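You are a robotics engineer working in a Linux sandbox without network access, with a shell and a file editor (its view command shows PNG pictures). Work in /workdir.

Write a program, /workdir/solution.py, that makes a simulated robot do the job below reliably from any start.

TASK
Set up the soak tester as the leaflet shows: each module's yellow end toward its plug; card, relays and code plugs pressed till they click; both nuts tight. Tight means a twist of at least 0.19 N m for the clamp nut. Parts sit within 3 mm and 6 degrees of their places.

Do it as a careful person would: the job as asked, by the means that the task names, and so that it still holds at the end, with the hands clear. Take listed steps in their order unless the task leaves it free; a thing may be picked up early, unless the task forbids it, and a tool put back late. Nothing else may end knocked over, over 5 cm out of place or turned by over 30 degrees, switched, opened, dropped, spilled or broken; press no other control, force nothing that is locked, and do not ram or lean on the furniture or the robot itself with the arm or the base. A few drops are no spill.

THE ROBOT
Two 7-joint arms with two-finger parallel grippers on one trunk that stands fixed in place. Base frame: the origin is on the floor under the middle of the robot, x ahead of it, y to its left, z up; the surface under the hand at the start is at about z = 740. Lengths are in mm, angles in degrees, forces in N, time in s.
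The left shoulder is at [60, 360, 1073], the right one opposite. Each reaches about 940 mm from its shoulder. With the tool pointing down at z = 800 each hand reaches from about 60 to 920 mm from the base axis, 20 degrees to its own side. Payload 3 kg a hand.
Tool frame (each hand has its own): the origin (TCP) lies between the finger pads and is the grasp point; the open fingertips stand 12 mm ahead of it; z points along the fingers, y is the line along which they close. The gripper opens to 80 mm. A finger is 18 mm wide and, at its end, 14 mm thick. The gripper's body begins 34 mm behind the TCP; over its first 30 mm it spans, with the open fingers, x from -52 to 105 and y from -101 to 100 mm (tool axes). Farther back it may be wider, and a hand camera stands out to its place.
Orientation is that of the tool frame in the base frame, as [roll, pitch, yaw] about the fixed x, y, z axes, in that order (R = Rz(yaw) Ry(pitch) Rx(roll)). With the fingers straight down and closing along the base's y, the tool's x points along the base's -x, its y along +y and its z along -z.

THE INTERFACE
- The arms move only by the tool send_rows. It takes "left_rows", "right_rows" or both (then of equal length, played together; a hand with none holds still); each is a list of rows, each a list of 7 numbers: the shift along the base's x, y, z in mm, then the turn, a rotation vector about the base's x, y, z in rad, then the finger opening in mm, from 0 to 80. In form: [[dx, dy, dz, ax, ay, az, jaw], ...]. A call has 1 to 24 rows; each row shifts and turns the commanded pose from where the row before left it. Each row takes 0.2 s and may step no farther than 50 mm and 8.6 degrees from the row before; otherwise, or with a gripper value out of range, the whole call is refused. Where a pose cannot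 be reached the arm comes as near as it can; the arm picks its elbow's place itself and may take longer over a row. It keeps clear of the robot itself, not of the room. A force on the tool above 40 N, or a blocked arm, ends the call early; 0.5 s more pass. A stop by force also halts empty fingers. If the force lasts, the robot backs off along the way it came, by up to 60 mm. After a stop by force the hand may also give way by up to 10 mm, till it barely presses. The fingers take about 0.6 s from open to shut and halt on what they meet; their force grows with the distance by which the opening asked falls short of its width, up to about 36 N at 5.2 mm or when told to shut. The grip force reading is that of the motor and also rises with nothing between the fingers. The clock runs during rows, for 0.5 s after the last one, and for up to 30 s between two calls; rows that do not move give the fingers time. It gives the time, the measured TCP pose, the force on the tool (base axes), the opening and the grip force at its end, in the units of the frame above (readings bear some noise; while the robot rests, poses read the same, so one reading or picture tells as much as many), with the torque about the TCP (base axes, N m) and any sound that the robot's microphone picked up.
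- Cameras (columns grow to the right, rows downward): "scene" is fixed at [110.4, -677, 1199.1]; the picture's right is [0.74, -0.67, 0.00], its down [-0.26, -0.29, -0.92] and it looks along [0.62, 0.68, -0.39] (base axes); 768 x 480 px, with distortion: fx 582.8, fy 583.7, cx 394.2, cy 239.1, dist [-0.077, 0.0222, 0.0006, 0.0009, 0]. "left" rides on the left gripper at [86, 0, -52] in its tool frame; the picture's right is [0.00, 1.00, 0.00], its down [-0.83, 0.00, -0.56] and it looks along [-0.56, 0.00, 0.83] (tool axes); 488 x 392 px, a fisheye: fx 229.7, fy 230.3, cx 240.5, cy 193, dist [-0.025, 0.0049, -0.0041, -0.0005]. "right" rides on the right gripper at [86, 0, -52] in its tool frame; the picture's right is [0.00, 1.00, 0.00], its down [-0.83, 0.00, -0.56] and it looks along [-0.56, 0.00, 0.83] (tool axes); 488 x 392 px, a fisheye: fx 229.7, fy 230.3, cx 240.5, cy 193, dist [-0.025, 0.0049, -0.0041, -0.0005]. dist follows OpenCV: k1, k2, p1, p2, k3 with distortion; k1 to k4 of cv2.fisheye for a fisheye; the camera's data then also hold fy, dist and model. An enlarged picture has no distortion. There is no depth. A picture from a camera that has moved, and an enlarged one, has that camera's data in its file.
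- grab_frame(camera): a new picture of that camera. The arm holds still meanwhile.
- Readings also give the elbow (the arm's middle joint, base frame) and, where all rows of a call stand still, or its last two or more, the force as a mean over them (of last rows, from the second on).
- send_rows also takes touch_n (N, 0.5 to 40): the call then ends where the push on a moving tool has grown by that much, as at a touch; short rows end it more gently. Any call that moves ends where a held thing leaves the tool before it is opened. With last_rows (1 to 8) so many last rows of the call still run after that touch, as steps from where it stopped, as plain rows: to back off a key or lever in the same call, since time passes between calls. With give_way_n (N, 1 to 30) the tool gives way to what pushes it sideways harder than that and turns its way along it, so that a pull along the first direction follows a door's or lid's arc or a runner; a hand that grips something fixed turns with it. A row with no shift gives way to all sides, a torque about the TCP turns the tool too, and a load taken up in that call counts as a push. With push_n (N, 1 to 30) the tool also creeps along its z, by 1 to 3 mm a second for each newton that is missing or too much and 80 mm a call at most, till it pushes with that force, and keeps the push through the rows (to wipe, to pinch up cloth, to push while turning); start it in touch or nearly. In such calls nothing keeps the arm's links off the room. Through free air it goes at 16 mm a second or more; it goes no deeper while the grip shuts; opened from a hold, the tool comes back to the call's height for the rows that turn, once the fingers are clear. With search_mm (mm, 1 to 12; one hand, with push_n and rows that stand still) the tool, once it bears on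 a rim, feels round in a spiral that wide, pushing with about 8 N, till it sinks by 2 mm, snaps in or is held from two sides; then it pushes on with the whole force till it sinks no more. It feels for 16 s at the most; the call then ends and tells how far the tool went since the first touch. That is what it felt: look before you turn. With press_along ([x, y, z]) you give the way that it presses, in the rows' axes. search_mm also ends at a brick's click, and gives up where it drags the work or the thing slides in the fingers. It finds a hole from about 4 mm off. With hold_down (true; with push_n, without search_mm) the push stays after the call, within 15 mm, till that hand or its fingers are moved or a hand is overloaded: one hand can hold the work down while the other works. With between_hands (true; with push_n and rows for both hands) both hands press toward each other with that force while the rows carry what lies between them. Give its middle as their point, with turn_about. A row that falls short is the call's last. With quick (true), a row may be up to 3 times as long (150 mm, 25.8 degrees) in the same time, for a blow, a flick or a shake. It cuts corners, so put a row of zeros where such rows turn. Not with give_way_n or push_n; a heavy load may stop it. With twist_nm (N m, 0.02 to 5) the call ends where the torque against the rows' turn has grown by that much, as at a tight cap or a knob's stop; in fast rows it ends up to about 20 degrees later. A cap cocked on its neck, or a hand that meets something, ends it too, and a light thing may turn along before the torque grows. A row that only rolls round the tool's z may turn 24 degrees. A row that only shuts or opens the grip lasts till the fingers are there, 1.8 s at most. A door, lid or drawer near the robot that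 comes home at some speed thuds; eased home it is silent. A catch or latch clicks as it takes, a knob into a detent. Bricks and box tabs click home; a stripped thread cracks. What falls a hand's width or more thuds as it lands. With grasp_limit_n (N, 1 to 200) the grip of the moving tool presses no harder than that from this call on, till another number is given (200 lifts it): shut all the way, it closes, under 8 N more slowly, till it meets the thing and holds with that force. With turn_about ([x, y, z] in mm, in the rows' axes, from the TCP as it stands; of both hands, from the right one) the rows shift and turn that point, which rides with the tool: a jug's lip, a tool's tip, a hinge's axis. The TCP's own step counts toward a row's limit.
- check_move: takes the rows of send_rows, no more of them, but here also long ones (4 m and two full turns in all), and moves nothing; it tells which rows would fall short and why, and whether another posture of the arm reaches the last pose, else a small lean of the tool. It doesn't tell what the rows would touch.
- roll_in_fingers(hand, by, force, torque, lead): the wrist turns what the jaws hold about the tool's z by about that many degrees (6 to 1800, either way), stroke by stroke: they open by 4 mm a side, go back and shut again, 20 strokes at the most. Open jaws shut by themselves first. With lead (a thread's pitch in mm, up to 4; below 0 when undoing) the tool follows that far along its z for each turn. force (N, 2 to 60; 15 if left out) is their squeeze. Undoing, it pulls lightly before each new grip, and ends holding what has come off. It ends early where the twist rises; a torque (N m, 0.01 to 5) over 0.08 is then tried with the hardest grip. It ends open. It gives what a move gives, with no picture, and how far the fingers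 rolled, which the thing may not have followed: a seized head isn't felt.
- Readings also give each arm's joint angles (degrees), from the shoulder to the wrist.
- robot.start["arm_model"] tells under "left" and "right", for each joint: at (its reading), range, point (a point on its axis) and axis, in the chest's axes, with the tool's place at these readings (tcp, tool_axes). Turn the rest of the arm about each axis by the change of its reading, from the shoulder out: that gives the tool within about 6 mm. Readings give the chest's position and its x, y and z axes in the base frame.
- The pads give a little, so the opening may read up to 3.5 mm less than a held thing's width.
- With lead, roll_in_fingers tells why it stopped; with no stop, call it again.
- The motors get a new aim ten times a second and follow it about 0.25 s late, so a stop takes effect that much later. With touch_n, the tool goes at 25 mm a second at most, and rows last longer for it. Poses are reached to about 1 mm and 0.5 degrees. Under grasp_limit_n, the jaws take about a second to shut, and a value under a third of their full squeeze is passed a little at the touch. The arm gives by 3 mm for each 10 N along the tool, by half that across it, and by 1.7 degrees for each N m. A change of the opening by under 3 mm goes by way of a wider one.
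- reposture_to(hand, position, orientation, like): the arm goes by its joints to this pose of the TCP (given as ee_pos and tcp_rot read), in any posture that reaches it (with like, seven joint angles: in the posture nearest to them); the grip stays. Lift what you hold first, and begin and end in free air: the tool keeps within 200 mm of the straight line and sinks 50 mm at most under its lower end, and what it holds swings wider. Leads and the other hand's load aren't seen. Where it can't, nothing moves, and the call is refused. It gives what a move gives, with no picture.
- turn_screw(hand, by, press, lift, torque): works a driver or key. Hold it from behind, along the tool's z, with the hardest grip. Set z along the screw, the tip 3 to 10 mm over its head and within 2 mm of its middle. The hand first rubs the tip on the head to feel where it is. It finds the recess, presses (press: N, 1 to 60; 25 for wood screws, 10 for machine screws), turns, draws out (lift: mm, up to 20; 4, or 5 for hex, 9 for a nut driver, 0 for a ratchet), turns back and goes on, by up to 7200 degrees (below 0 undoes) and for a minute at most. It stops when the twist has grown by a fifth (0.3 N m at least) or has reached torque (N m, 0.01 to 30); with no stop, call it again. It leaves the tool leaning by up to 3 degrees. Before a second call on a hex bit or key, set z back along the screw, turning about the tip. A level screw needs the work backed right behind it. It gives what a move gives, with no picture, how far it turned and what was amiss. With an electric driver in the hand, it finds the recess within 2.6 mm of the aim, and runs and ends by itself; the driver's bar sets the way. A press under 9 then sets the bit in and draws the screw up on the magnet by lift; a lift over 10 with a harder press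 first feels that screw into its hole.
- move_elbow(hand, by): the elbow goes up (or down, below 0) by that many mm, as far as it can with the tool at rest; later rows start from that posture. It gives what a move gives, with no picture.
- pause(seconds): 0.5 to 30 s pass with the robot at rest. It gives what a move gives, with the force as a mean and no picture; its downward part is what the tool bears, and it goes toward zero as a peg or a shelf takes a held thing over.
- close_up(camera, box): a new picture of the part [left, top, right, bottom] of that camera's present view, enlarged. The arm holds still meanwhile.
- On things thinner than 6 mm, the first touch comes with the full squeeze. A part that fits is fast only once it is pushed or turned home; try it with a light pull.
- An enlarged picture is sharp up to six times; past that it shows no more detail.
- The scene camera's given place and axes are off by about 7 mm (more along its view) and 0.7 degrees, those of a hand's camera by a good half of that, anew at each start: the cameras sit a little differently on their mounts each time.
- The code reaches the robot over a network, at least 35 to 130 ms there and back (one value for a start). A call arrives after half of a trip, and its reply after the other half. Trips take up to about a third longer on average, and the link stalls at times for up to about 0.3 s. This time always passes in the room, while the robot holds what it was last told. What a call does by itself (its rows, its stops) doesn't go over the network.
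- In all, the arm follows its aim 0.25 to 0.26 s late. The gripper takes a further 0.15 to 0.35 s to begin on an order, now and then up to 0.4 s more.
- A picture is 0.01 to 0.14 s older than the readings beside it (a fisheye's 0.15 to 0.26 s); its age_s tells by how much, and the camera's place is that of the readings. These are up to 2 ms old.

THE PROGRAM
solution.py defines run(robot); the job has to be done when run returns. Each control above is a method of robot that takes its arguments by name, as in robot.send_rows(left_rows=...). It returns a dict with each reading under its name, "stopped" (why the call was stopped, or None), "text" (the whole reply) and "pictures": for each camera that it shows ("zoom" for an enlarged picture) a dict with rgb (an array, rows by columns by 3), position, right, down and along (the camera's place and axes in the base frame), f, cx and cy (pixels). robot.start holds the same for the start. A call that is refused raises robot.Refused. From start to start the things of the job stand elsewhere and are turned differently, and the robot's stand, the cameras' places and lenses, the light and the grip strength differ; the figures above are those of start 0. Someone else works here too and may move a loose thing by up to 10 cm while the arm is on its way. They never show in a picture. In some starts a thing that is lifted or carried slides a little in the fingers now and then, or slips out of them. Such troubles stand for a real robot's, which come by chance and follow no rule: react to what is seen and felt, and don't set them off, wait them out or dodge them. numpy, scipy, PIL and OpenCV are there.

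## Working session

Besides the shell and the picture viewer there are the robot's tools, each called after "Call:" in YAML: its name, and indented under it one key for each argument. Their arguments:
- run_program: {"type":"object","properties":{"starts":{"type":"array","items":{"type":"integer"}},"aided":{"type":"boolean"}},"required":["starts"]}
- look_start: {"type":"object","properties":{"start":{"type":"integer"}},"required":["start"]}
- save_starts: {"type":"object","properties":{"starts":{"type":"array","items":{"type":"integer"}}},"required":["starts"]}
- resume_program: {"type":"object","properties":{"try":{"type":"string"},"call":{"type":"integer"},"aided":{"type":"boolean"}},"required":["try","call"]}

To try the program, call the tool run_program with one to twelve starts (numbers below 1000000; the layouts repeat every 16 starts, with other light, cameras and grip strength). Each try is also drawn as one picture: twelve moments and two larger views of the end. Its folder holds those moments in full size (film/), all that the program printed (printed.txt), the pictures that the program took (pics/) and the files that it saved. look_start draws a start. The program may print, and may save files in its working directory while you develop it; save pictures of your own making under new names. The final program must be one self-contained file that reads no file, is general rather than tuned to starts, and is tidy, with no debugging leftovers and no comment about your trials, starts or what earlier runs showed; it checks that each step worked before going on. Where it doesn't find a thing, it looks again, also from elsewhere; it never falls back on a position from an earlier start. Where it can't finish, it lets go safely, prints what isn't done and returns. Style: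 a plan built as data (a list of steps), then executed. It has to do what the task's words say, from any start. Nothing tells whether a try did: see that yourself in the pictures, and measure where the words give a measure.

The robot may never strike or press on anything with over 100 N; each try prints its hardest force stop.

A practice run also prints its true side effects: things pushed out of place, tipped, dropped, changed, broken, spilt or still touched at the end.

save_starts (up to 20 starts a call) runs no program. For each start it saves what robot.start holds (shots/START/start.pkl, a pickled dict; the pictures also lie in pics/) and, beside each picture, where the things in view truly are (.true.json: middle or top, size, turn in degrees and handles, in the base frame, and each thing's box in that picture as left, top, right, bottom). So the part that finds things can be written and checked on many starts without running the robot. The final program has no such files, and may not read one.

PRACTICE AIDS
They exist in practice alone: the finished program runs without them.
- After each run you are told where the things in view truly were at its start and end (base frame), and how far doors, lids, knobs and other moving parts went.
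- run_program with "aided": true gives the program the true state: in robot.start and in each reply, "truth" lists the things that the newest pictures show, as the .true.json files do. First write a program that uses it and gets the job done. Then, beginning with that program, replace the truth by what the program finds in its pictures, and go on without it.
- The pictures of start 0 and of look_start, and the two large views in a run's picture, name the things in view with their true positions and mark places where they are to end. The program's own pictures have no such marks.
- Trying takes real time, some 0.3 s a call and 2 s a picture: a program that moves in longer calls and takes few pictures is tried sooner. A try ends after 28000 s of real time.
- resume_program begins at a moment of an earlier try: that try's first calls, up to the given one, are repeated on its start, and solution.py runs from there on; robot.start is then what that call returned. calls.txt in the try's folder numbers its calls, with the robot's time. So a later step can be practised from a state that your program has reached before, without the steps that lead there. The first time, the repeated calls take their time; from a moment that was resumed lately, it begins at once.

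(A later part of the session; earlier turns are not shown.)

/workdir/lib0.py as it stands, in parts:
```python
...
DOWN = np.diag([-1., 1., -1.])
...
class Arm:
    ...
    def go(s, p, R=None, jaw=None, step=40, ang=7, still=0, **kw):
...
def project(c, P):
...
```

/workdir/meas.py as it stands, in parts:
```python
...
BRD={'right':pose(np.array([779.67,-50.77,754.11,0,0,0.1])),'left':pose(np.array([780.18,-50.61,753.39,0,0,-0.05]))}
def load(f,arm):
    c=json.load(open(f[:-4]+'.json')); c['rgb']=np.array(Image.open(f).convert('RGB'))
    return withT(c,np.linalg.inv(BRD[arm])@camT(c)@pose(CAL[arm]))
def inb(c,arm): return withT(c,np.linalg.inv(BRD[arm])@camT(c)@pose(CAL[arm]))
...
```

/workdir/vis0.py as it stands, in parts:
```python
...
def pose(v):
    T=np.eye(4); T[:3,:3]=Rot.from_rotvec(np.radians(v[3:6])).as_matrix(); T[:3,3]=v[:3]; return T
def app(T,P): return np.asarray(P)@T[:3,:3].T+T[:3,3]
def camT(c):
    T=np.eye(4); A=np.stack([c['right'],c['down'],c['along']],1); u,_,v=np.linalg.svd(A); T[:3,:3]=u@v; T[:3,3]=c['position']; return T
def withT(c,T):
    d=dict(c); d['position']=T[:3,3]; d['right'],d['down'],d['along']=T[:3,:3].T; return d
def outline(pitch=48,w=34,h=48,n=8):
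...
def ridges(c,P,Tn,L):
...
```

View /workdir/pics/a.png

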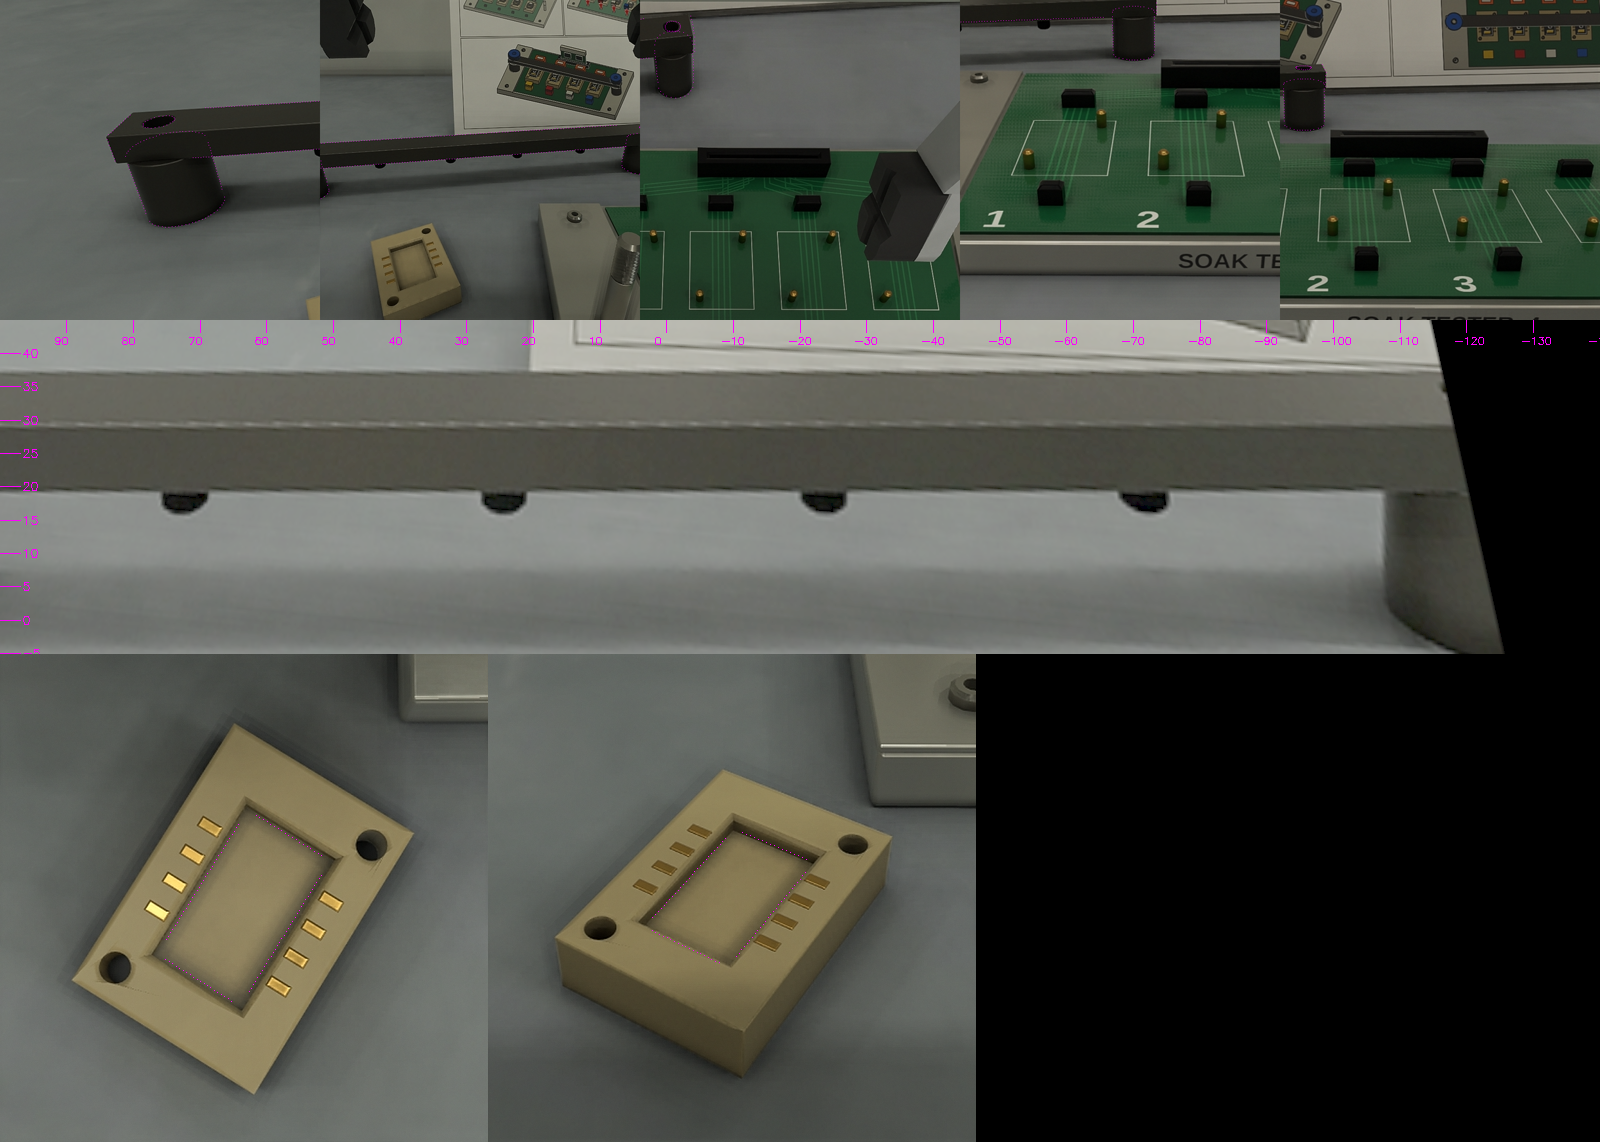

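```bash
cd /workdir; cat lib0.py > solution.py; cat >> solution.py <<'E'
LOG = []
def run(robot):
    R = Arm(robot, 'right')
    rng = np.random.default_rng(0)
    R.go([775, -90, 830], DOWN, still=2)
    cmd = np.zeros(3)
    steps = [([0,0,0],1)]*2+[([.2,0,0],1)]*5+[([0,.2,0],1)]*5+[([0,0,-.2],1)]*4
    steps += [(None, 0)]*8+[(None, 1)]*8
    for d, slow in steps:
        if d is None:
            d = rng.uniform(-15, 15, 3)*[1,1,.3]-cmd
            rows = [d+[0,0,8]]+[[0,0,-1]]*8+[[0,0,0]]*2 if slow else [d]+[[0,0,0]]*2
        else: rows = [d]
        r = robot.send_rows(right_rows=[list(map(float, x))+[0,0,0,80] for x in rows]); cmd = cmd + d
        z = robot.close_up(camera='right', box=[160, 140, 320, 300])
        LOG.append((cmd, r, z))
    pickle.dump(LOG, open('step.pkl', 'wb'))
E
```

```text
(no output)
```

Call:
run_program:
  starts: [0]

```text
start 0: the program ran to its end; ended at 51 s after 65 calls; force stops 0; side effects: none; picture: runs/008_start0/film.png
truly, at the start (base frame, mm): test socket middle [614.0, 19.0, 745.0], turned -75.0 degrees; test socket middle [685.0, 115.0, 745.0], turned -122.0 degrees; test socket middle [823.0, 154.0, 745.0], turned -64.0 degrees; test socket middle [688.0, 200.0, 745.0], turned -62.0 degrees; reference module middle [620.0, 279.0, 744.0], turned -121.0 degrees; reference module middle [790.0, 374.0, 744.0], turned -111.0 degrees; reference module middle [740.0, 274.0, 744.0], turned -57.0 degrees; reference module middle [683.0, 350.0, 744.0], turned -99.0 degrees; clamp bar middle [913.0, 123.0, 757.0], turned -82.0 degrees; logger card middle [903.0, -392.0, 769.0], turned -111.0 degrees; relay middle [743.0, -256.0, 750.0], turned -107.0 degrees; relay middle [792.0, -270.0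, 750.0], turned -82.0 degrees; relay middle [671.0, -253.0, 750.0], turned -86.0 degrees; relay middle [835.0, -330.0, 750.0], turned -73.0 degrees; code plug middle [597.0, -299.0, 748.0], turned -85.0 degrees; code plug middle [645.0, -131.0, 748.0], turned -115.0 degrees
truly, at the end (base frame, mm): test socket middle [614.0, 19.0, 745.0], turned -75.0 degrees; test socket middle [685.0, 115.0, 745.0], turned -122.0 degrees; test socket middle [823.0, 154.0, 745.0], turned -64.0 degrees; test socket middle [688.0, 200.0, 745.0], turned -62.0 degrees; reference module middle [620.0, 279.0, 744.0], turned -121.0 degrees; reference module middle [790.0, 374.0, 744.0], turned -111.0 degrees; reference module middle [740.0, 274.0, 744.0], turned -57.0 degrees; reference module middle [683.0, 350.0, 744.0], turned -99.0 degrees; clamp bar middle [913.0, 123.0, 757.0], turned -82.0 degrees; logger card middle [903.0, -392.0, 769.0], turned -111.0 degrees; relay middle [743.0, -256.0, 750.0], turned -107.0 degrees; relay middle [792.0, -270.0, 750.0], turned -82.0 degrees; relay middle [671.0, -253.0, 750.0], turned -86.0 degrees; relay middle [835.0, -330.0, 750.0], turned -73.0 degrees; code plug middle [597.0, -299.0, 748.0], turned -85.0 degrees; code plug middle [645.0, -131.0, 748.0], turned -115.0 degrees
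```

```bash
cd /workdir; cat > t.py <<'E'
from meas import *
LOG=pickle.load(open('runs/008_start0/step.pkl','rb'))
P,Tn=outline(48,33.65,47.6)
O=[]
for cmd,r,z in LOG:
    c0=z['pictures']['zoom']; c=inb(c0,'right'); T0=camT(c); v=np.zeros(6)
    def TT(v): T=T0.copy(); T[:3,3]+=v[:3]; T[:3,:3]=pose(v)[:3,:3]@T[:3,:3]; return T
    for L in (8,3):
        q,n,ok=ridges(withT(c,TT(v)),P,Tn,L)
        v=least_squares(lambda v:np.r_[((project(withT(c,TT(v)),P)-q)*n).sum(1)[ok],v*[.1,.1,.1,50,50,50]],v,loss='cauchy',f_scale=.5).x
    O.append(np.r_[np.array(r['right_ee_pos'])-cmd, c0['position']-cmd, app(BRD['right'],TT(v)[:3,3])-cmd, np.degrees(Rot.from_matrix(camT(c0)[:3,:3]@camT(LOG[0][2]['pictures']['zoom'])[:3,:3].T).as_rotvec())])
O=np.array(O); O-=O.mean(0)
for (cmd,_,_),o in zip(LOG,O): print(cmd.round(1),'read',o[:3],'cam',o[3:6],'vis',o[6:9],o[9:])
E
python3 t.py
```

```text
[0. 0. 0.] read [0.12 0.05 0.48] cam [-0.    0.22  0.57] vis [-0.04 -0.27  0.57] [ 0.01 -0.02 -0.02]
[0. 0. 0.] read [0.12 0.05 0.48] cam [-0.    0.22  0.57] vis [-0.03 -0.27  0.57] [ 0.01 -0.01 -0.02]
[0.2 0.  0. ] read [-0.08  0.05  0.48] cam [-0.3   0.22  0.57] vis [-0.24 -0.26  0.57] [ 0.01 -0.02 -0.02]
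[0.4 0.  0. ] read [-0.48  0.05 -0.52] cam [-0.5   0.02 -0.53] vis [-0.43  0.61 -0.6 ] [-0.02  0.02  0.  ]
[0.6 0.  0. ] read [-0.58  0.05 -0.32] cam [-0.7   0.02 -0.33] vis [-0.57  0.63 -0.33] [-0.01  0.01  0.  ]
[0.8 0.  0. ] read [-0.38 -0.25 -0.42] cam [-0.5  -0.18 -0.23] vis [-0.09 -1.02 -0.45] [-0.01  0.02 -0.  ]
[1. 0. 0.] read [-0.58 -0.05 -0.12] cam [-0.7  -0.08 -0.13] vis [-0.54  0.47 -0.15] [-0.01  0.01  0.01]
[1.  0.2 0. ] read [ 0.02  0.55 -0.52] cam [ 0.2   0.52 -0.33] vis [ 0.12 -0.02 -0.24] [-0.01  0.01  0.01]
[1.  0.4 0. ] read [ 0.12  0.35 -0.32] cam [ 0.2   0.22 -0.13] vis [ 0.12  0.8  -0.16] [-0.01 -0.    0.01]
[1.  0.6 0. ] read [ 0.12  0.15 -0.32] cam [ 0.2   0.02 -0.13] vis [ 0.1   0.6  -0.22] [-0.01  0.    0.01]
[1.  0.8 0. ] read [ 0.12 -0.05 -0.32] cam [ 0.2  -0.18 -0.13] vis [ 0.11  0.4  -0.22] [-0.01 -0.    0.01]
[1. 1. 0.] read [ 0.12 -0.25 -0.32] cam [ 0.2  -0.38 -0.13] vis [ 0.12  0.18 -0.21] [-0.01  0.    0.01]
[ 1.   1.  -0.2] read [ 0.12 -0.25 -0.12] cam [ 0.2  -0.38  0.07] vis [ 0.1   0.2  -0.02] [-0.01  0.    0.01]
[ 1.   1.  -0.4] read [ 0.12 -0.25  0.08] cam [ 0.2  -0.38  0.27] vis [0.1  0.21 0.18] [-0.01  0.    0.01]
[ 1.   1.  -0.6] read [ 0.12 -0.25  0.28] cam [ 0.2  -0.38  0.47] vis [0.1  0.21 0.37] [-0.01 -0.    0.01]
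[ 1.   1.  -0.8] read [ 0.12 -0.25  0.48] cam [ 0.2  -0.38  0.67] vis [0.11 0.2  0.59] [-0.01 -0.    0.01]
[ 4.1 -6.9 -4.1] read [-0.19 -0.04 -0.29] cam [-0.11 -0.17 -0.5 ] vis [-0.11  0.22 -0.42] [-0.01  0.   -0.02]
[-14.5   9.4   3.7] read [-0.48  0.36 -0.44] cam [-0.3   0.23 -0.64] vis [-0.39 -0.11 -0.37] [ 0.02 -0.01 -0.01]
[3.2 6.9 0.4] read [-0.18  0.17 -0.11] cam [-0.3   0.14 -0.32] vis [-0.22  0.66 -0.19] [0.02 0.01 0.  ]
[13.1  9.5 -4.5] read [-0.24  0.48  0.05] cam [-0.35  0.65 -0.05] vis [-0.42  0.24 -0.01] [ 0.   -0.01  0.  ]
[ 10.7 -14.    2.1] read [-0.11  0.05 -0.39] cam [ 0.08  0.22 -0.3 ] vis [-0.01 -0.36 -0.4 ] [ 0.02 -0.02  0.01]
[-9.7 10.9  0.4] read [0.15 0.16 0.2 ] cam [ 0.33  0.13 -0.  ] vis [ 0.13 -0.08  0.08] [ 0.    0.   -0.02]
[-6.  -2.3 -4.2] read [ 0.62 -0.23  0.42] cam [ 0.21 -0.06  0.22] vis [ 0.56 -0.64  0.38] [ 0.01 -0.   -0.01]
[-11.3   5.1   1.3] read [ 0.09 -0.36  0.05] cam [ 0.27 -0.4  -0.05] vis [ 0.09 -0.95  0.04] [ 0.02 -0.01  0.02]
[ 3.5 -3.5  4.5] read [ 0.55 -0.46  0.3 ] cam [ 0.54 -0.39  0.3 ] vis [ 0.64 -0.91  0.21] [-0.02 -0.01 -0.01]
[14.4  5.6  1.4] read [0.19 0.09 0.62] cam [0.17 0.26 0.52] vis [0.22 0.73 0.54] [ 0.01 -0.01  0.01]
[ 5.7 -3.3 -3.3] read [0.16 0.19 0.06] cam [ 0.15  0.36 -0.04] vis [ 0.22 -0.22 -0.14] [ 0.    0.01 -0.  ]
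[ 6.6  0.8 -1.7] read [0.27 0.19 0.09] cam [ 0.06  0.26 -0.22] vis [ 0.13 -0.18 -0.17] [ 0.01 -0.01  0.01]
[-0.4 11.7  3.9] read [ 0.24 -0.53  0.17] cam [-0.08 -0.36 -0.13] vis [0.02 0.29 0.03] [-0.01  0.01  0.01]
[-4.3  2.1 -1.6] read [-0.32  0.01  0.38] cam [-0.13 -0.02  0.17] vis [-0.09 -0.5   0.27] [0.   0.01 0.01]
[ 2.8 -4.9 -1. ] read [0.29 0.02 0.05] cam [ 0.27 -0.11  0.15] vis [ 0.31 -0.53  0.12] [ 0.02  0.   -0.  ]
[11.7 -8.2  1.1] read [-0.09  0.14 -0.13] cam [ 0.09  0.11 -0.24] vis [-0.08 -0.32 -0.2 ] [0.01 0.01 0.01]
```

```bash
cd /workdir; cat > t.py <<'E'
from meas import *
LOG=pickle.load(open('runs/008_start0/step.pkl','rb'))
P,Tn=outline(48,33.65,47.6)
for k,(cmd,r,z) in enumerate(LOG):
    c0=z['pictures']['zoom']; c=inb(c0,'right'); T0=camT(c); v=np.zeros(6)
    def TT(v): T=T0.copy(); T[:3,3]+=v[:3]; T[:3,:3]=pose(v)[:3,:3]@T[:3,:3]; return T
    for L in (8,3):
        q,n,ok=ridges(withT(c,TT(v)),P,Tn,L)
        s=least_squares(lambda v:np.r_[((project(withT(c,TT(v)),P)-q)*n).sum(1)[ok],v*[.1,.1,.1,.1,.1,.1]],v,loss='cauchy',f_scale=.5); v=s.x
    if k<10 or k>15 and k<26: print(cmd.round(1),v,ok.sum(),np.median(np.abs(s.fun)).round(2), r['right_joint angles'], r['chest position'], c0['age_s'])
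E
python3 t.py
```

```text
[0. 0. 0.] [-0.36 -0.75 -0.32  0.24 -0.1  -0.02] 77 0.02 [17.5, 56.8, 5.0, 66.2, -5.0, 57.1, 23.0] [-0.1, 0.0, 1073.0] 0.226
[0. 0. 0.] [-0.36 -0.75 -0.33  0.25 -0.1  -0.02] 77 0.02 [17.5, 56.8, 5.0, 66.2, -5.0, 57.1, 23.0] [-0.1, 0.0, 1073.0] 0.204
[0.2 0.  0. ] [-0.27 -0.73 -0.32  0.25 -0.1  -0.02] 77 0.02 [17.5, 56.8, 5.0, 66.2, -5.0, 57.1, 23.0] [-0.1, 0.0, 1073.0] 0.214
[0.4 0.  0. ] [-0.28 -0.63 -0.42  0.28 -0.12 -0.04] 78 0.02 [17.5, 57.0, 5.0, 66.2, -5.0, 57.1, 22.9] [-0.1, 0.0, 1073.0] 0.225
[0.6 0.  0. ] [-0.23 -0.6  -0.36  0.28 -0.12 -0.04] 78 0.02 [17.5, 56.9, 5.0, 66.2, -5.0, 57.1, 22.9] [-0.1, 0.0, 1073.0] 0.226
[0.8 0.  0. ] [ 0.05 -1.02 -0.57  0.26 -0.12 -0.04] 76 0.02 [17.5, 57.0, 5.0, 66.0, -4.9, 57.2, 22.9] [-0.1, 0.0, 1073.0] 0.227
[1. 0. 0.] [-0.2  -0.62 -0.39  0.27 -0.12 -0.03] 77 0.02 [17.5, 57.0, 5.0, 66.0, -5.0, 57.2, 22.9] [-0.1, 0.0, 1073.0] 0.227
[1.  0.2 0. ] [-0.44 -0.7  -0.26  0.28 -0.12 -0.04] 77 0.02 [17.5, 57.3, 5.0, 65.6, -5.0, 57.4, 22.9] [-0.1, 0.0, 1073.0] 0.205
[1.  0.4 0. ] [-0.44 -0.56 -0.39  0.26 -0.12 -0.05] 77 0.02 [17.5, 57.2, 5.0, 65.6, -5.0, 57.4, 22.9] [-0.1, 0.0, 1073.0] 0.205
[1.  0.6 0. ] [-0.45 -0.61 -0.44  0.28 -0.12 -0.04] 77 0.01 [17.5, 57.2, 5.0, 65.6, -5.0, 57.4, 22.9] [-0.1, 0.0, 1073.0] 0.226
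[ 4.1 -6.9 -4.1] [-0.3  -0.54 -0.29  0.28 -0.11 -0.02] 71 0.02 [17.0, 57.7, 4.9, 65.4, -4.9, 57.1, 22.3] [-0.1, 0.0, 1073.0] 0.198
[-14.5   9.4   3.7] [-0.47 -0.6  -0.14  0.24 -0.13 -0.01] 85 0.03 [18.3, 54.1, 5.1, 71.0, -5.0, 55.2, 24.2] [-0.1, 0.0, 1073.0] 0.199
[3.2 6.9 0.4] [-0.24 -0.54 -0.13  0.23 -0.09 -0.04] 78 0.02 [18.1, 58.3, 4.9, 63.6, -4.9, 58.3, 23.3] [-0.1, 0.0, 1073.0] 0.2
[13.1  9.5 -4.5] [-0.34 -0.61 -0.24  0.24 -0.08 -0.04] 71 0.02 [18.3, 61.8, 4.8, 57.9, -4.9, 60.5, 23.0] [-0.1, 0.0, 1073.0] 0.201
[ 10.7 -14.    2.1] [-0.43 -0.75 -0.4   0.24 -0.1  -0.06] 65 0.01 [16.5, 58.1, 4.8, 63.7, -4.7, 58.4, 21.5] [-0.1, -0.1, 1073.0] 0.212
[-9.7 10.9  0.4] [-0.53 -0.54 -0.28  0.24 -0.11  0.  ] 83 0.02 [18.4, 55.6, 4.9, 68.5, -4.9, 56.1, 24.0] [-0.1, 0.0, 1073.0] 0.203
[-6.  -2.3 -4.2] [-0.03 -0.79 -0.24  0.25 -0.14 -0.03] 77 0.02 [17.4, 55.8, 4.8, 68.9, -4.8, 55.5, 22.9] [-0.1, 0.0, 1073.0] 0.204
[-11.3   5.1   1.3] [-0.54 -0.59 -0.3   0.23 -0.12 -0.07] 82 0.02 [18.0, 54.6, 4.9, 70.2, -4.9, 55.4, 23.7] [-0.1, 0.0, 1073.0] 0.205
[ 3.5 -3.5  4.5] [-0.18 -0.76 -0.35  0.26 -0.07 -0.03] 74 0.02 [17.3, 57.1, 4.8, 65.2, -4.7, 58.0, 22.4] [-0.1, 0.0, 1073.0] 0.207
[14.4  5.6  1.4] [-0.24 -0.61 -0.19  0.26 -0.07 -0.04] 77 0.02 [18.0, 61.2, 4.7, 57.9, -4.7, 61.0, 22.6] [-0.1, 0.0, 1073.0] 0.21
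```

```bash
mkdir -p /workdir/src; cd /workdir; cat > src/a_base.py <<'E'
"""Sets up the soak tester: sockets, modules, card, relays, code plugs, clamp bar and nuts.

Lengths are in mm and angles in degrees; poses are 4 x 4 matrices. The tester's frame lies on the
circuit board, in the middle of the row of sockets, with x toward the card slot and y to the left.
A part's frame lies in the middle of its underside and is parallel to the tester's once it is seated.
"""
from dataclasses import dataclass, field

import cv2
import numpy as np
from scipy.ndimage import gaussian_filter1d
from scipy.optimize import least_squares
from scipy.spatial.transform import Rotation


class Trouble(Exception):
    """A step went wrong in a way that another attempt may mend."""


# ---------------------------------------------------------------- geometry

def shift(x=0.0, y=0.0, z=0.0):
    pose = np.eye(4)
    pose[:3, 3] = x, y, z
    return pose


def turn(x=0.0, y=0.0, z=0.0):
    """The pose for a rotation vector in degrees."""
    pose = np.eye(4)
    pose[:3, :3] = cv2.Rodrigues(np.radians([x, y, z]))[0]
    return pose


def nudge(v):
    return shift(*v[:3]) @ turn(*v[3:6])


def inverse(pose):
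    return np.linalg.inv(pose)


def apply(pose, points):
    return np.asarray(points, float) @ pose[:3, :3].T + pose[:3, 3]


def turn_of(pose):
    return np.degrees(Rotation.from_matrix(pose[:3, :3]).as_rotvec())


def wrap(angle, middle=0.0, period=360.0):
    return (angle - middle + period / 2) % period - period / 2 + middle


def yaw_of(pose):
    return np.degrees(np.arctan2(pose[1, 0] - pose[0, 1], pose[0, 0] + pose[1, 1]))


def tilt_of(pose):
    return np.degrees(np.arccos(np.clip(pose[2, 2], -1, 1)))


def gap(a, b):
    return np.linalg.norm(a[:3, 3] - b[:3, 3])


def rect(x, y, sx, sy):
    return np.array([[-1, -1], [1, -1], [1, 1], [-1, 1]]) * [sx / 2, sy / 2] + [x, y]


def circle(x, y, diameter, n=20):
    a = np.arange(n) * 2 * np.pi / n
    return np.c_[np.cos(a), np.sin(a)] * diameter / 2 + [x, y]


def prism(outline, *heights):
    return np.vstack([np.c_[outline, np.full(len(outline), float(z))] for z in heights])


DOWN = np.diag([-1.0, 1.0, -1.0, 1.0])
MOUNT = np.array([[0, -0.82667, -0.56269, 86.3], [1, 0, 0, 0], [0, -0.56269, 0.82667, -51.5], [0, 0, 0, 1]])


def tool_pose(position, yaw=0.0, lean=0.0):
    """Fingers down, turned by yaw; a positive lean swings them away from the camera's side."""
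    return shift(*position) @ turn(z=yaw) @ turn(y=-lean) @ DOWN


# ---------------------------------------------------------------- pictures

class View:
    """A picture, with the pose of its camera and of the tool that carries it."""

    def __init__(self, picture, correction, gain):
        self.data = picture
        self.rgb = np.asarray(picture['rgb'], np.float32) * np.asarray(gain, np.float32)
        u, _, vt = np.linalg.svd(np.stack([picture['right'], picture['down'], picture['along']], 1))
        self.given = shift(*picture['position'])
        self.given[:3, :3] = u @ vt
        self.camera = self.given @ correction
        self.tool = self.given @ inverse(MOUNT)
        self.size = np.array(self.rgb.shape[1::-1])
        self._tones = {}

    def project(self, points, camera=None):
        camera = self.camera if camera is None else camera
        p = (np.atleast_2d(points) - camera[:3, 3]) @ camera[:3, :3]
        d = self.data
        if d.get('model') == 'fisheye':
            r = np.maximum(np.hypot(p[:, 0], p[:, 1]), 1e-9)
            t = np.minimum(np.arctan2(r, p[:, 2]), 1.5)
            scale = t * np.polyval([*d['dist'][::-1], 1], t * t) / r
        else:
            scale = 1 / np.maximum(p[:, 2], 1.0)
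        return p[:, :2] * scale[:, None] * [d['f'], d.get('fy', d['f'])] + [d['cx'], d['cy']]

    def inside(self, pixels, margin=0.0):
        return np.all((pixels >= margin) & (pixels <= self.size - 1 - margin), axis=-1)

    def pixels_per_mm(self, point):
        return self.data['f'] / np.linalg.norm(point - self.camera[:3, 3])

    def tone(self, weights):
        if weights not in self._tones:
            self._tones[weights] = self.rgb @ np.array(weights, np.float32)
        return self._tones[weights]

    def profiles(self, weights, pixels, normals, offsets, half_width=2.0):
        """The tone along each normal, averaged over a short stretch of the edge."""
        along = normals[:, ::-1] * [-1, 1]
        side = np.linspace(-half_width, half_width, 5)
        q = (pixels[:, None, None] + normals[:, None, None] * offsets[:, None, None]
             + along[:, None, None] * side[:, None]).astype(np.float32).reshape(len(pixels), -1, 2)
        values = cv2.remap(self.tone(weights), q[..., 0], q[..., 1], cv2.INTER_LINEAR,
                           borderMode=cv2.BORDER_REPLICATE)
        return values.reshape(len(pixels), len(offsets), -1).mean(2)

    def flat(self, plane, xs, ys):
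        """The picture laid flat on a plane's x-y grid, and where on that grid it shows anything."""
        x, y = np.meshgrid(xs, ys, indexing='ij')
        q = self.project(apply(plane, np.c_[x.ravel(), y.ravel(), np.zeros(x.size)]))
        q = np.clip(q, -50, 2000).astype(np.float32).reshape(*x.shape, 2)
        return cv2.remap(self.rgb, q[..., 0], q[..., 1], cv2.INTER_LINEAR), self.inside(q, 1)


def peaks(response, offsets):
    """For each row: the offset of the highest value, that value, and whether it is a true peak."""
    rows = np.arange(len(response))
    i = np.clip(response.argmax(1), 1, len(offsets) - 2)
    a, b, c = response[rows, i - 1], response[rows, i], response[rows, i + 1]
    true = (b >= a) & (b >= c)
    part = np.where(true, (a - c) / (2 * (a - 2 * b + c) - 1e-9), 0)
    return offsets[i] + part * (offsets[1] - offsets[0]), b, true


# ---------------------------------------------------------------- arms

class Arm:
    """One arm with its gripper and camera. Its poses are those that its camera's data give."""

    def __init__(self, robot, name):
        self.robot, self.name = robot, name
        self.side = 1 if name == 'left' else -1
        self.shoulder = np.array([60.0, 360.0 * self.side, 1073.0])
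        self.correction = np.eye(4)
        self.gain = np.ones(3)
        self.tester = None
        self.reply = robot.start
        self.jaw = 80.0
        self.bias, self.bias_count = np.zeros(3), 0
        self.view_of(robot.start['pictures'][name])
        self.aim, self.aim_count = self.pose, 1

    def reading(self, what):
        return np.array(self.reply[f'{self.name}_{what}'], float)

    @property
    def pose(self):
        pose = shift(*(self.reading('ee_pos') + self.bias))
        pose[:3, :3] = Rotation.from_euler('xyz', self.reading('tcp_rot'), degrees=True).as_matrix()
        return pose

    def view_of(self, picture):
        view = View(picture, self.correction, self.gain)
        self.bias_count = min(self.bias_count + 1, 12)
        self.bias = self.bias + (view.tool[:3, 3] - self.pose[:3, 3]) / self.bias_count
        return view

    def picture(self):
        return self.view_of(self.robot.grab_frame(camera=self.name)['pictures'][self.name])

    def lens(self, tool=None):
        """A blank view with this camera's lens, for telling where things will show."""
        view = View(self.robot.start['pictures'][self.name], self.correction, self.gain)
        view.camera = (self.pose if tool is None else tool) @ MOUNT @ self.correction
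        return view

    def close_up(self, points, margin=8.0):
        """An enlarged picture of these points."""
        lens = self.lens()
        q = np.clip(lens.project(points), 0, lens.size)
        half = np.clip(np.ptp(q, axis=0).max() / 2 + margin, 40, 150)
        middle = np.clip((q.min(0) + q.max(0)) / 2, half, lens.size - half)
        box = [int(v) for v in (*(middle - half), *(middle + half))]
        return self.view_of(self.robot.close_up(camera=self.name, box=box)['pictures']['zoom'])

    def stretch(self, pose):
        """How far the wrist is from the shoulder at a pose, and the last joint's angle there."""
        x, y, z = (self.shoulder - pose[:3, 3]) @ pose[:3, :3]
        return np.hypot(z + 207, np.hypot(x, y) - 88), wrap(self.side * np.degrees(np.arctan2(y, x)), -45)

    def reaches(self, pose, limit=711.0):
        length, joint = self.stretch(pose)
        return length < limit and -185 < joint < 105

    def between(self, a, b, fractions):
        """Poses on the way from a to b; the wrist turns the way round that its range allows."""
        yaws = [wrap(yaw_of(p @ DOWN), -50 * self.side) for p in (a, b)]
        tilts = [turn_of(p @ DOWN @ turn(z=-yaw)) for p, yaw in zip((a, b), yaws)]
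        ends = np.c_[[a[:3, 3], b[:3, 3]], tilts, yaws]
        return [shift(*v[:3]) @ turn(*v[3:6]) @ turn(z=v[6]) @ DOWN
                for v in (ends[0] + (ends[1] - ends[0]) * f for f in fractions)]

    def path(self, goals, step):
        """Poses through the goals in turn, with a soft start and stop on the longer legs."""
        poses, start = [], self.aim
        for goal in goals:
            way = self.between(start, goal, np.linspace(0, 1, 5))
            angle = sum(np.linalg.norm(turn_of(inverse(p) @ q)) for p, q in zip(way, way[1:]))
            n = int(np.ceil(max(gap(start, goal) / step, angle / 7.5, 1)))
            sizes = np.r_[0.4, np.ones(n), 0.4] if step > 10 and n > 1 else np.ones(n)
            poses += self.between(start, goal, np.cumsum(sizes) / sizes.sum())
            start = goal
        return poses

    def play(self, poses, **options):
        """Sends the poses as rows. Returns why they were stopped, or None."""
        for first in range(0, len(poses), 24):
            rows = []
            for pose in poses[first:first + 24]:
                change = np.radians(turn_of(pose @ inverse(self.aim)))
                row = np.r_[pose[:3, 3] - self.aim[:3, 3], change, self.jaw]
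                rows.append([round(float(v), 6) + 0.0 for v in row])
                self.aim = pose
            self.reply = self.robot.send_rows(**{f'{self.name}_rows': rows}, **options)
            short = 'out of reach' in self.reply['text']
            if self.reply['stopped'] or short:
                self.restart()
                return self.reply['stopped'] or 'out of reach'
        return None

    def restart(self):
        """After a stop the arm goes on from where it stands."""
        self.aim, self.aim_count = self.pose, 0

    def move(self, *goals, step=40.0, jaw=None, **options):
        """Goes through free air and comes to rest; the readings then refine the aim as it is known."""
        self.jaw = self.jaw if jaw is None else float(np.clip(jaw, 0, 80))
        poses = self.path(goals, step)
        stopped = self.play(poses + poses[-1:] * 2, **options)
        if stopped:
            raise Trouble(f'the {self.name} arm was stopped: {stopped}')
        self.aim_count = min(self.aim_count + 1, 5) if gap(self.aim, self.pose) < 1.5 else 1
        aim = self.pose
        aim[:3, 3] += (self.aim[:3, 3] - aim[:3, 3]) * (1 - 1 / self.aim_count)
        self.aim = aim

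    def set_jaw(self, opening, **options):
        self.jaw = float(np.clip(opening, 0, 80))
        self.play([self.aim] * 3, **options)
        return float(self.reading('width'))

    def command(self, name, **arguments):
        self.reply = getattr(self.robot, name)(**arguments)
        self.restart()
        return self.reply


# ---------------------------------------------------------------- the tester and the cameras' mounts

BENCH = -13.6
BENCH_Z = 740.0
CHANNELS = (72.0, 24.0, -24.0, -72.0)
OUTLINE = (47.6, 33.65)
CIRCUIT = rect(10, 0, 140, 204)


def outline_samples():
    """Points on the four white outlines that are printed on the board, with the lines' directions."""
    points, tangents = [], []
    for y in CHANNELS:
        for t in np.linspace(-0.42, 0.42, 10):
            for s in (-0.5, 0.5):
                points += [[t * OUTLINE[0], y + s * OUTLINE[1], 0], [s * OUTLINE[0], y + t * OUTLINE[1], 0]]
                tangents += [[1, 0, 0], [0, 1, 0]]
    return np.array(points), np.array(tangents, float)


def find_tester(view):
    """The tester's rough pose from its green board, or None."""
    xs, ys = np.arange(450, 1050, 2.0), np.arange(-500, 500, 2.0)
    rgb, _ = view.flat(shift(z=BENCH_Z - BENCH), xs, ys)
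    green = (rgb[..., 1] > 1.25 * rgb[..., 0]) & (rgb[..., 1] > 1.1 * rgb[..., 2])
    green = cv2.morphologyEx(green.astype(np.uint8), cv2.MORPH_CLOSE, np.ones((5, 5), np.uint8))
    for contour in cv2.findContours(green, cv2.RETR_EXTERNAL, cv2.CHAIN_APPROX_SIMPLE)[0]:
        (col, row), (long, short), angle = cv2.minAreaRect(contour)
        if long < short:
            long, short, angle = short, long, angle + 90
        if abs(2 * long - 204) < 20 and abs(2 * short - 140) < 20:
            middle = shift(xs[0] + 2 * row, ys[0] + 2 * col, BENCH_Z - BENCH)
            return middle @ turn(z=wrap(-angle, 0, 180)) @ shift(-CIRCUIT[:, 0].mean())
    return None


def match_outlines(view, tester):
    """The tester's pose shifted in its plane so that the outlines cover the lines in the view."""
    xs, ys = np.arange(-42, 42, 0.5), np.arange(-107, 107, 0.5)
    rgb, seen = view.flat(tester, xs, ys)
    lines = cv2.morphologyEx(rgb[..., 0], cv2.MORPH_TOPHAT, np.ones((5, 5), np.uint8))
    lines = cv2.GaussianBlur(np.minimum(lines, 40) * seen, (0, 0), 1.5)
    pattern = np.zeros(lines.shape, np.float32)
    for y in CHANNELS:
        corners = (rect(0, y, *OUTLINE) - [xs[0], ys[0]])[:, ::-1] * 2
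        cv2.polylines(pattern, [np.round(corners).astype(np.int32)], True, 1.0)
    match = cv2.matchTemplate(lines, pattern[30:-30, 30:-30], cv2.TM_CCOEFF)
    row, col = np.unravel_index(match.argmax(), match.shape)
    return tester @ shift((row - 30) / 2, (col - 30) / 2)


def measure_outlines(view, tester):
    """Points of the outlines, the pixels at which the view shows them, and the lines' normals there."""
    points, tangents = outline_samples()
    tester = match_outlines(view, tester)
    scale = view.pixels_per_mm(tester[:3, 3])
    for reach in (2.5, 1.2, 0.7):
        pixels = view.project(apply(tester, points))
        normals = (view.project(apply(tester, points + tangents)) - pixels)[:, ::-1] * [-1, 1]
        normals /= np.linalg.norm(normals, axis=1)[:, None]
        offsets = np.arange(-reach * scale - 5, reach * scale + 5, 0.25)
        red = view.profiles((1, 0, 0), pixels, normals, offsets, 1.5 * scale)
        ridge = gaussian_filter1d(red, 4, axis=1) - gaussian_filter1d(red, 10, axis=1)
        offset, height, good = peaks(ridge[:, 16:-16], offsets[16:-16])
        good &= (height > 2.5) & view.inside(pixels, 8)
        found = pixels + normals * offset[:, None]

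        def misses(v, at=tester):
            return ((view.project(apply(at @ nudge(v), points)) - found) * normals).sum(1)

        v = least_squares(lambda v: np.r_[misses(v)[good], 0.1 * v], np.zeros(6), loss='soft_l1', f_scale=0.4).x
        tester = tester @ nudge(v)
    good &= np.abs(misses(v)) < 0.7
    return points[good], found[good], normals[good]


def solve_mount(sightings, tester):
    """The camera's offset on its mount and the tester's pose that explain all the sightings."""
    def misses(v):
        pose, correction = tester @ nudge(v[6:]), nudge(v[:6])
        rows = [((view.project(apply(pose, points), view.given @ correction) - pixels) * normals).sum(1)
                / view.pixels_per_mm(pose[:3, 3]) for view, (points, pixels, normals) in sightings]
        return np.concatenate(rows + [v * np.repeat([0.1, 1.0, 0.0, 1.0], 3) * [1, 1, 1, 1, 1, 1, 1, 1, 1, 1, 1, 0]])

    result = least_squares(misses, np.zeros(12), loss='soft_l1', f_scale=0.3)
    return nudge(result.x[:6]), tester @ nudge(result.x[6:]), float(np.sqrt(np.mean(result.fun[:-12] ** 2)))


def calibrate(arm, tester):
    """Looks at the outlines with the hand turned several ways, to learn its camera's true place."""
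    sightings = []
    for yaw, lean in ((0, 0), (0, 28), (45, 25), (90, 8), (45, -5), (-30, 14), (-60, 0)):
        for back in range(0, 120, 5):
            spot = apply(tester, [-back, arm.side * (30 + back / 3), 0])
            pose = tool_pose(spot, yaw_of(tester) - arm.side * yaw, lean) @ shift(z=-85)
            if arm.reaches(pose, 705):
                break
        arm.move(pose, step=30, jaw=80)
        view = arm.close_up(apply(tester, prism(rect(0, arm.side * 24, 48, 130), 0)))
        found = measure_outlines(view, tester)
        if len(found[0]) >= 40:
            sightings.append((view, found))
    if len(sightings) < 5:
        raise Trouble('the outlines on the board are not clear to see')
    correction, tester, scatter = solve_mount(sightings, tester)
    if scatter > 0.4:
        raise Trouble('the views of the board do not agree')
    arm.correction, arm.tester = correction, tester
    return sightings, scatter
E
cat > src/dev_rec.py <<'E'


# ---- development recorder
import pickle as _pk, sys as _sys
np.set_printoptions(precision=2, suppress=True, linewidth=170)
class Rec:
    def __init__(s, robot):
        s._r = robot; s.start = robot.start; s.Refused = robot.Refused; s._f = open('rec.pkl', 'wb'); _pk.dump(('start', {}, robot.start), s._f); s.n = 0
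    def __getattr__(s, name):
        f = getattr(s._r, name)
        def call(**kw):
            r = f(**kw); s.n += 1; _pk.dump((name, kw, r), s._f); s._f.flush(); return r
        return call
E
cat > src/dev_run1.py <<'E'

def run(robot):
    robot = Rec(robot)
    arms = [Arm(robot, 'left'), Arm(robot, 'right')]
    out = {}
    for a in arms: a.move(tool_pose([560, 330*a.side, 1020]))
    for a in arms:
        views = []
        for y in ((300, 110) if a.side > 0 else (-350, -170)):
            a.move(tool_pose([680, y, 980]))
            views.append(a.picture())
            for x0, x1 in ((560, 740), (720, 960)):
                views.append(a.close_up(prism(rect((x0+x1)/2, y, x1-x0, 270), 740), 0))
        t = find_tester(views[3])
        if a.side < 0: a.close_up(prism(rect(1000, -130, 40, 160), 780))
        s, sc = calibrate(a, t)
        print(a.name, t[:3,3], a.tester[:3,3], turn_of(a.tester), 'corr', a.correction[:3,3], turn_of(a.correction), 'n', [len(x[1][0]) for x in s], round(sc,3), a.bias)
        out[a.name] = ([v.data for v in views], a.correction, a.tester)
        a.move(tool_pose([560, 330*a.side, 1020]))
    _pk.dump(out, open('survey.pkl', 'wb'))
E
cat src/a_base.py src/dev_rec.py src/dev_run1.py > solution.py
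```

```text
(no output)
```

Call:
run_program:
  starts: [0,1]

```text
start 0: the program ran to its end; ended at 66 s after 49 calls; force stops 0; side effects: none; picture: runs/009_start0/film.png
truly, at the start (base frame, mm): test socket middle [614.0, 19.0, 745.0], turned -75.0 degrees; test socket middle [685.0, 115.0, 745.0], turned -122.0 degrees; test socket middle [823.0, 154.0, 745.0], turned -64.0 degrees; test socket middle [688.0, 200.0, 745.0], turned -62.0 degrees; reference module middle [620.0, 279.0, 744.0], turned -121.0 degrees; reference module middle [790.0, 374.0, 744.0], turned -111.0 degrees; reference module middle [740.0, 274.0, 744.0], turned -57.0 degrees; reference module middle [683.0, 350.0, 744.0], turned -99.0 degrees; clamp bar middle [913.0, 123.0, 757.0], turned -82.0 degrees; logger card middle [903.0, -392.0, 769.0], turned -111.0 degrees; relay middle [743.0, -256.0, 750.0], turned -107.0 degrees; relay middle [792.0, -270.0, 750.0], turned -82.0 degrees; relay middle [671.0, -253.0, 750.0], turned -86.0 degrees; relay middle [835.0, -330.0, 750.0], turned -73.0 degrees; code plug middle [597.0, -299.0, 748.0], turned -85.0 degrees; code plug middle [645.0, -131.0, 748.0], turned -115.0 degrees
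truly, at the end (base frame, mm): test socket middle [614.0, 19.0, 745.0], turned -75.0 degrees; test socket middle [685.0, 115.0, 745.0], turned -122.0 degrees; test socket middle [823.0, 154.0, 745.0], turned -64.0 degrees; test socket middle [688.0, 200.0, 745.0], turned -62.0 degrees; reference module middle [620.0, 279.0, 744.0], turned -121.0 degrees; reference module middle [790.0, 374.0, 744.0], turned -111.0 degrees; reference module middle [740.0, 274.0, 744.0], turned -57.0 degrees; reference module middle [683.0, 350.0, 744.0], turned -99.0 degrees; clamp bar middle [913.0, 123.0, 757.0], turned -82.0 degrees; logger card middle [903.0, -392.0, 769.0], turned -111.0 degrees; relay middle [743.0, -256.0, 750.0], turned -107.0 degrees; relay middle [792.0, -270.0, 750.0], turned -82.0 degrees; relay middle [671.0, -253.0, 750.0], turned -86.0 degrees; relay middle [835.0, -330.0, 750.0], turned -73.0 degrees; code plug middle [597.0, -299.0, 748.0], turned -85.0 degrees; code plug middle [645.0, -131.0, 748.0], turned -115.0 degrees
left [776.  -53.  753.6] [780.19 -50.61 753.4 ] [-0.1  -0.07 -0.04] corr [0.27 2.75 5.78] [-0.01 -0.09 -0.11] n [133, 134, 153, 119, 145, 127, 128] 0.161 [ 0.07 -0.15 -0.26]
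right [781.  -51.  753.6] [779.62 -50.74 753.65] [ 0.01 -0.05  0.03] corr [-0.67 -3.04  1.75] [-0.28  0.24 -0.21] n [125, 131, 140, 119, 137, 124, 129] 0.097 [-0.52 -0.49  0.37]

start 1: the program ran to its end; ended at 66 s after 49 calls; force stops 0; side effects: none; picture: runs/009_start1/film.png
truly, at the start (base frame, mm): test socket middle [663.0, 26.0, 745.0], turned -111.0 degrees; test socket middle [668.0, 157.0, 745.0], turned -97.0 degrees; test socket middle [798.0, 154.0, 745.0], turned -81.0 degrees; test socket middle [804.0, 224.0, 745.0], turned -113.0 degrees; reference module middle [736.0, 237.0, 744.0], turned -119.0 degrees; reference module middle [651.0, 265.0, 744.0], turned -98.0 degrees; reference module middle [723.0, 291.0, 744.0], turned -69.0 degrees; reference module middle [804.0, 286.0, 744.0], turned -121.0 degrees; clamp bar middle [884.0, 276.0, 757.0], turned -94.0 degrees; logger card middle [929.0, -387.0, 769.0], turned -85.0 degrees; relay middle [691.0, -196.0, 750.0], turned -98.0 degrees; relay middle [793.0, -232.0, 750.0], turned -102.0 degrees; relay middle [751.0, -293.0, 750.0], turned -78.0 degrees; relay middle [661.0, -358.0, 750.0], turned -119.0 degrees; code plug middle [787.0, -360.0, 748.0], turned -82.0 degrees; code plug middle [693.0, -119.0, 748.0], turned -92.0 degrees
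truly, at the end (base frame, mm): test socket middle [663.0, 26.0, 745.0], turned -111.0 degrees; test socket middle [668.0, 157.0, 745.0], turned -97.0 degrees; test socket middle [798.0, 154.0, 745.0], turned -81.0 degrees; test socket middle [804.0, 224.0, 745.0], turned -113.0 degrees; reference module middle [736.0, 237.0, 744.0], turned -119.0 degrees; reference module middle [651.0, 265.0, 744.0], turned -98.0 degrees; reference module middle [723.0, 291.0, 744.0], turned -69.0 degrees; reference module middle [804.0, 286.0, 744.0], turned -121.0 degrees; clamp bar middle [884.0, 276.0, 757.0], turned -94.0 degrees; logger card middle [929.0, -387.0, 769.0], turned -85.0 degrees; relay middle [691.0, -196.0, 750.0], turned -98.0 degrees; relay middle [793.0, -232.0, 750.0], turned -102.0 degrees; relay middle [751.0, -293.0, 750.0], turned -78.0 degrees; relay middle [661.0, -358.0, 750.0], turned -119.0 degrees; code plug middle [787.0, -360.0, 748.0], turned -82.0 degrees; code plug middle [693.0, -119.0, 748.0], turned -92.0 degrees
left [779.09 -45.12 753.6 ] [780.05 -50.1  752.11] [ 0.2   0.05 -0.08] corr [-4.08  2.58 -2.29] [ 0.54 -0.06  0.4 ] n [132, 131, 154, 118, 143, 131, 131] 0.117 [ 0.02  0.43 -0.39]
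right [780.  -56.  753.6] [780.53 -50.4  753.6 ] [ 0.08 -0.03 -0.04] corr [ 2.79  0.54 -5.05] [0.29 0.13 0.1 ] n [126, 121, 144, 118, 136, 131, 132] 0.163 [ 0.36 -0.19  0.28]
```

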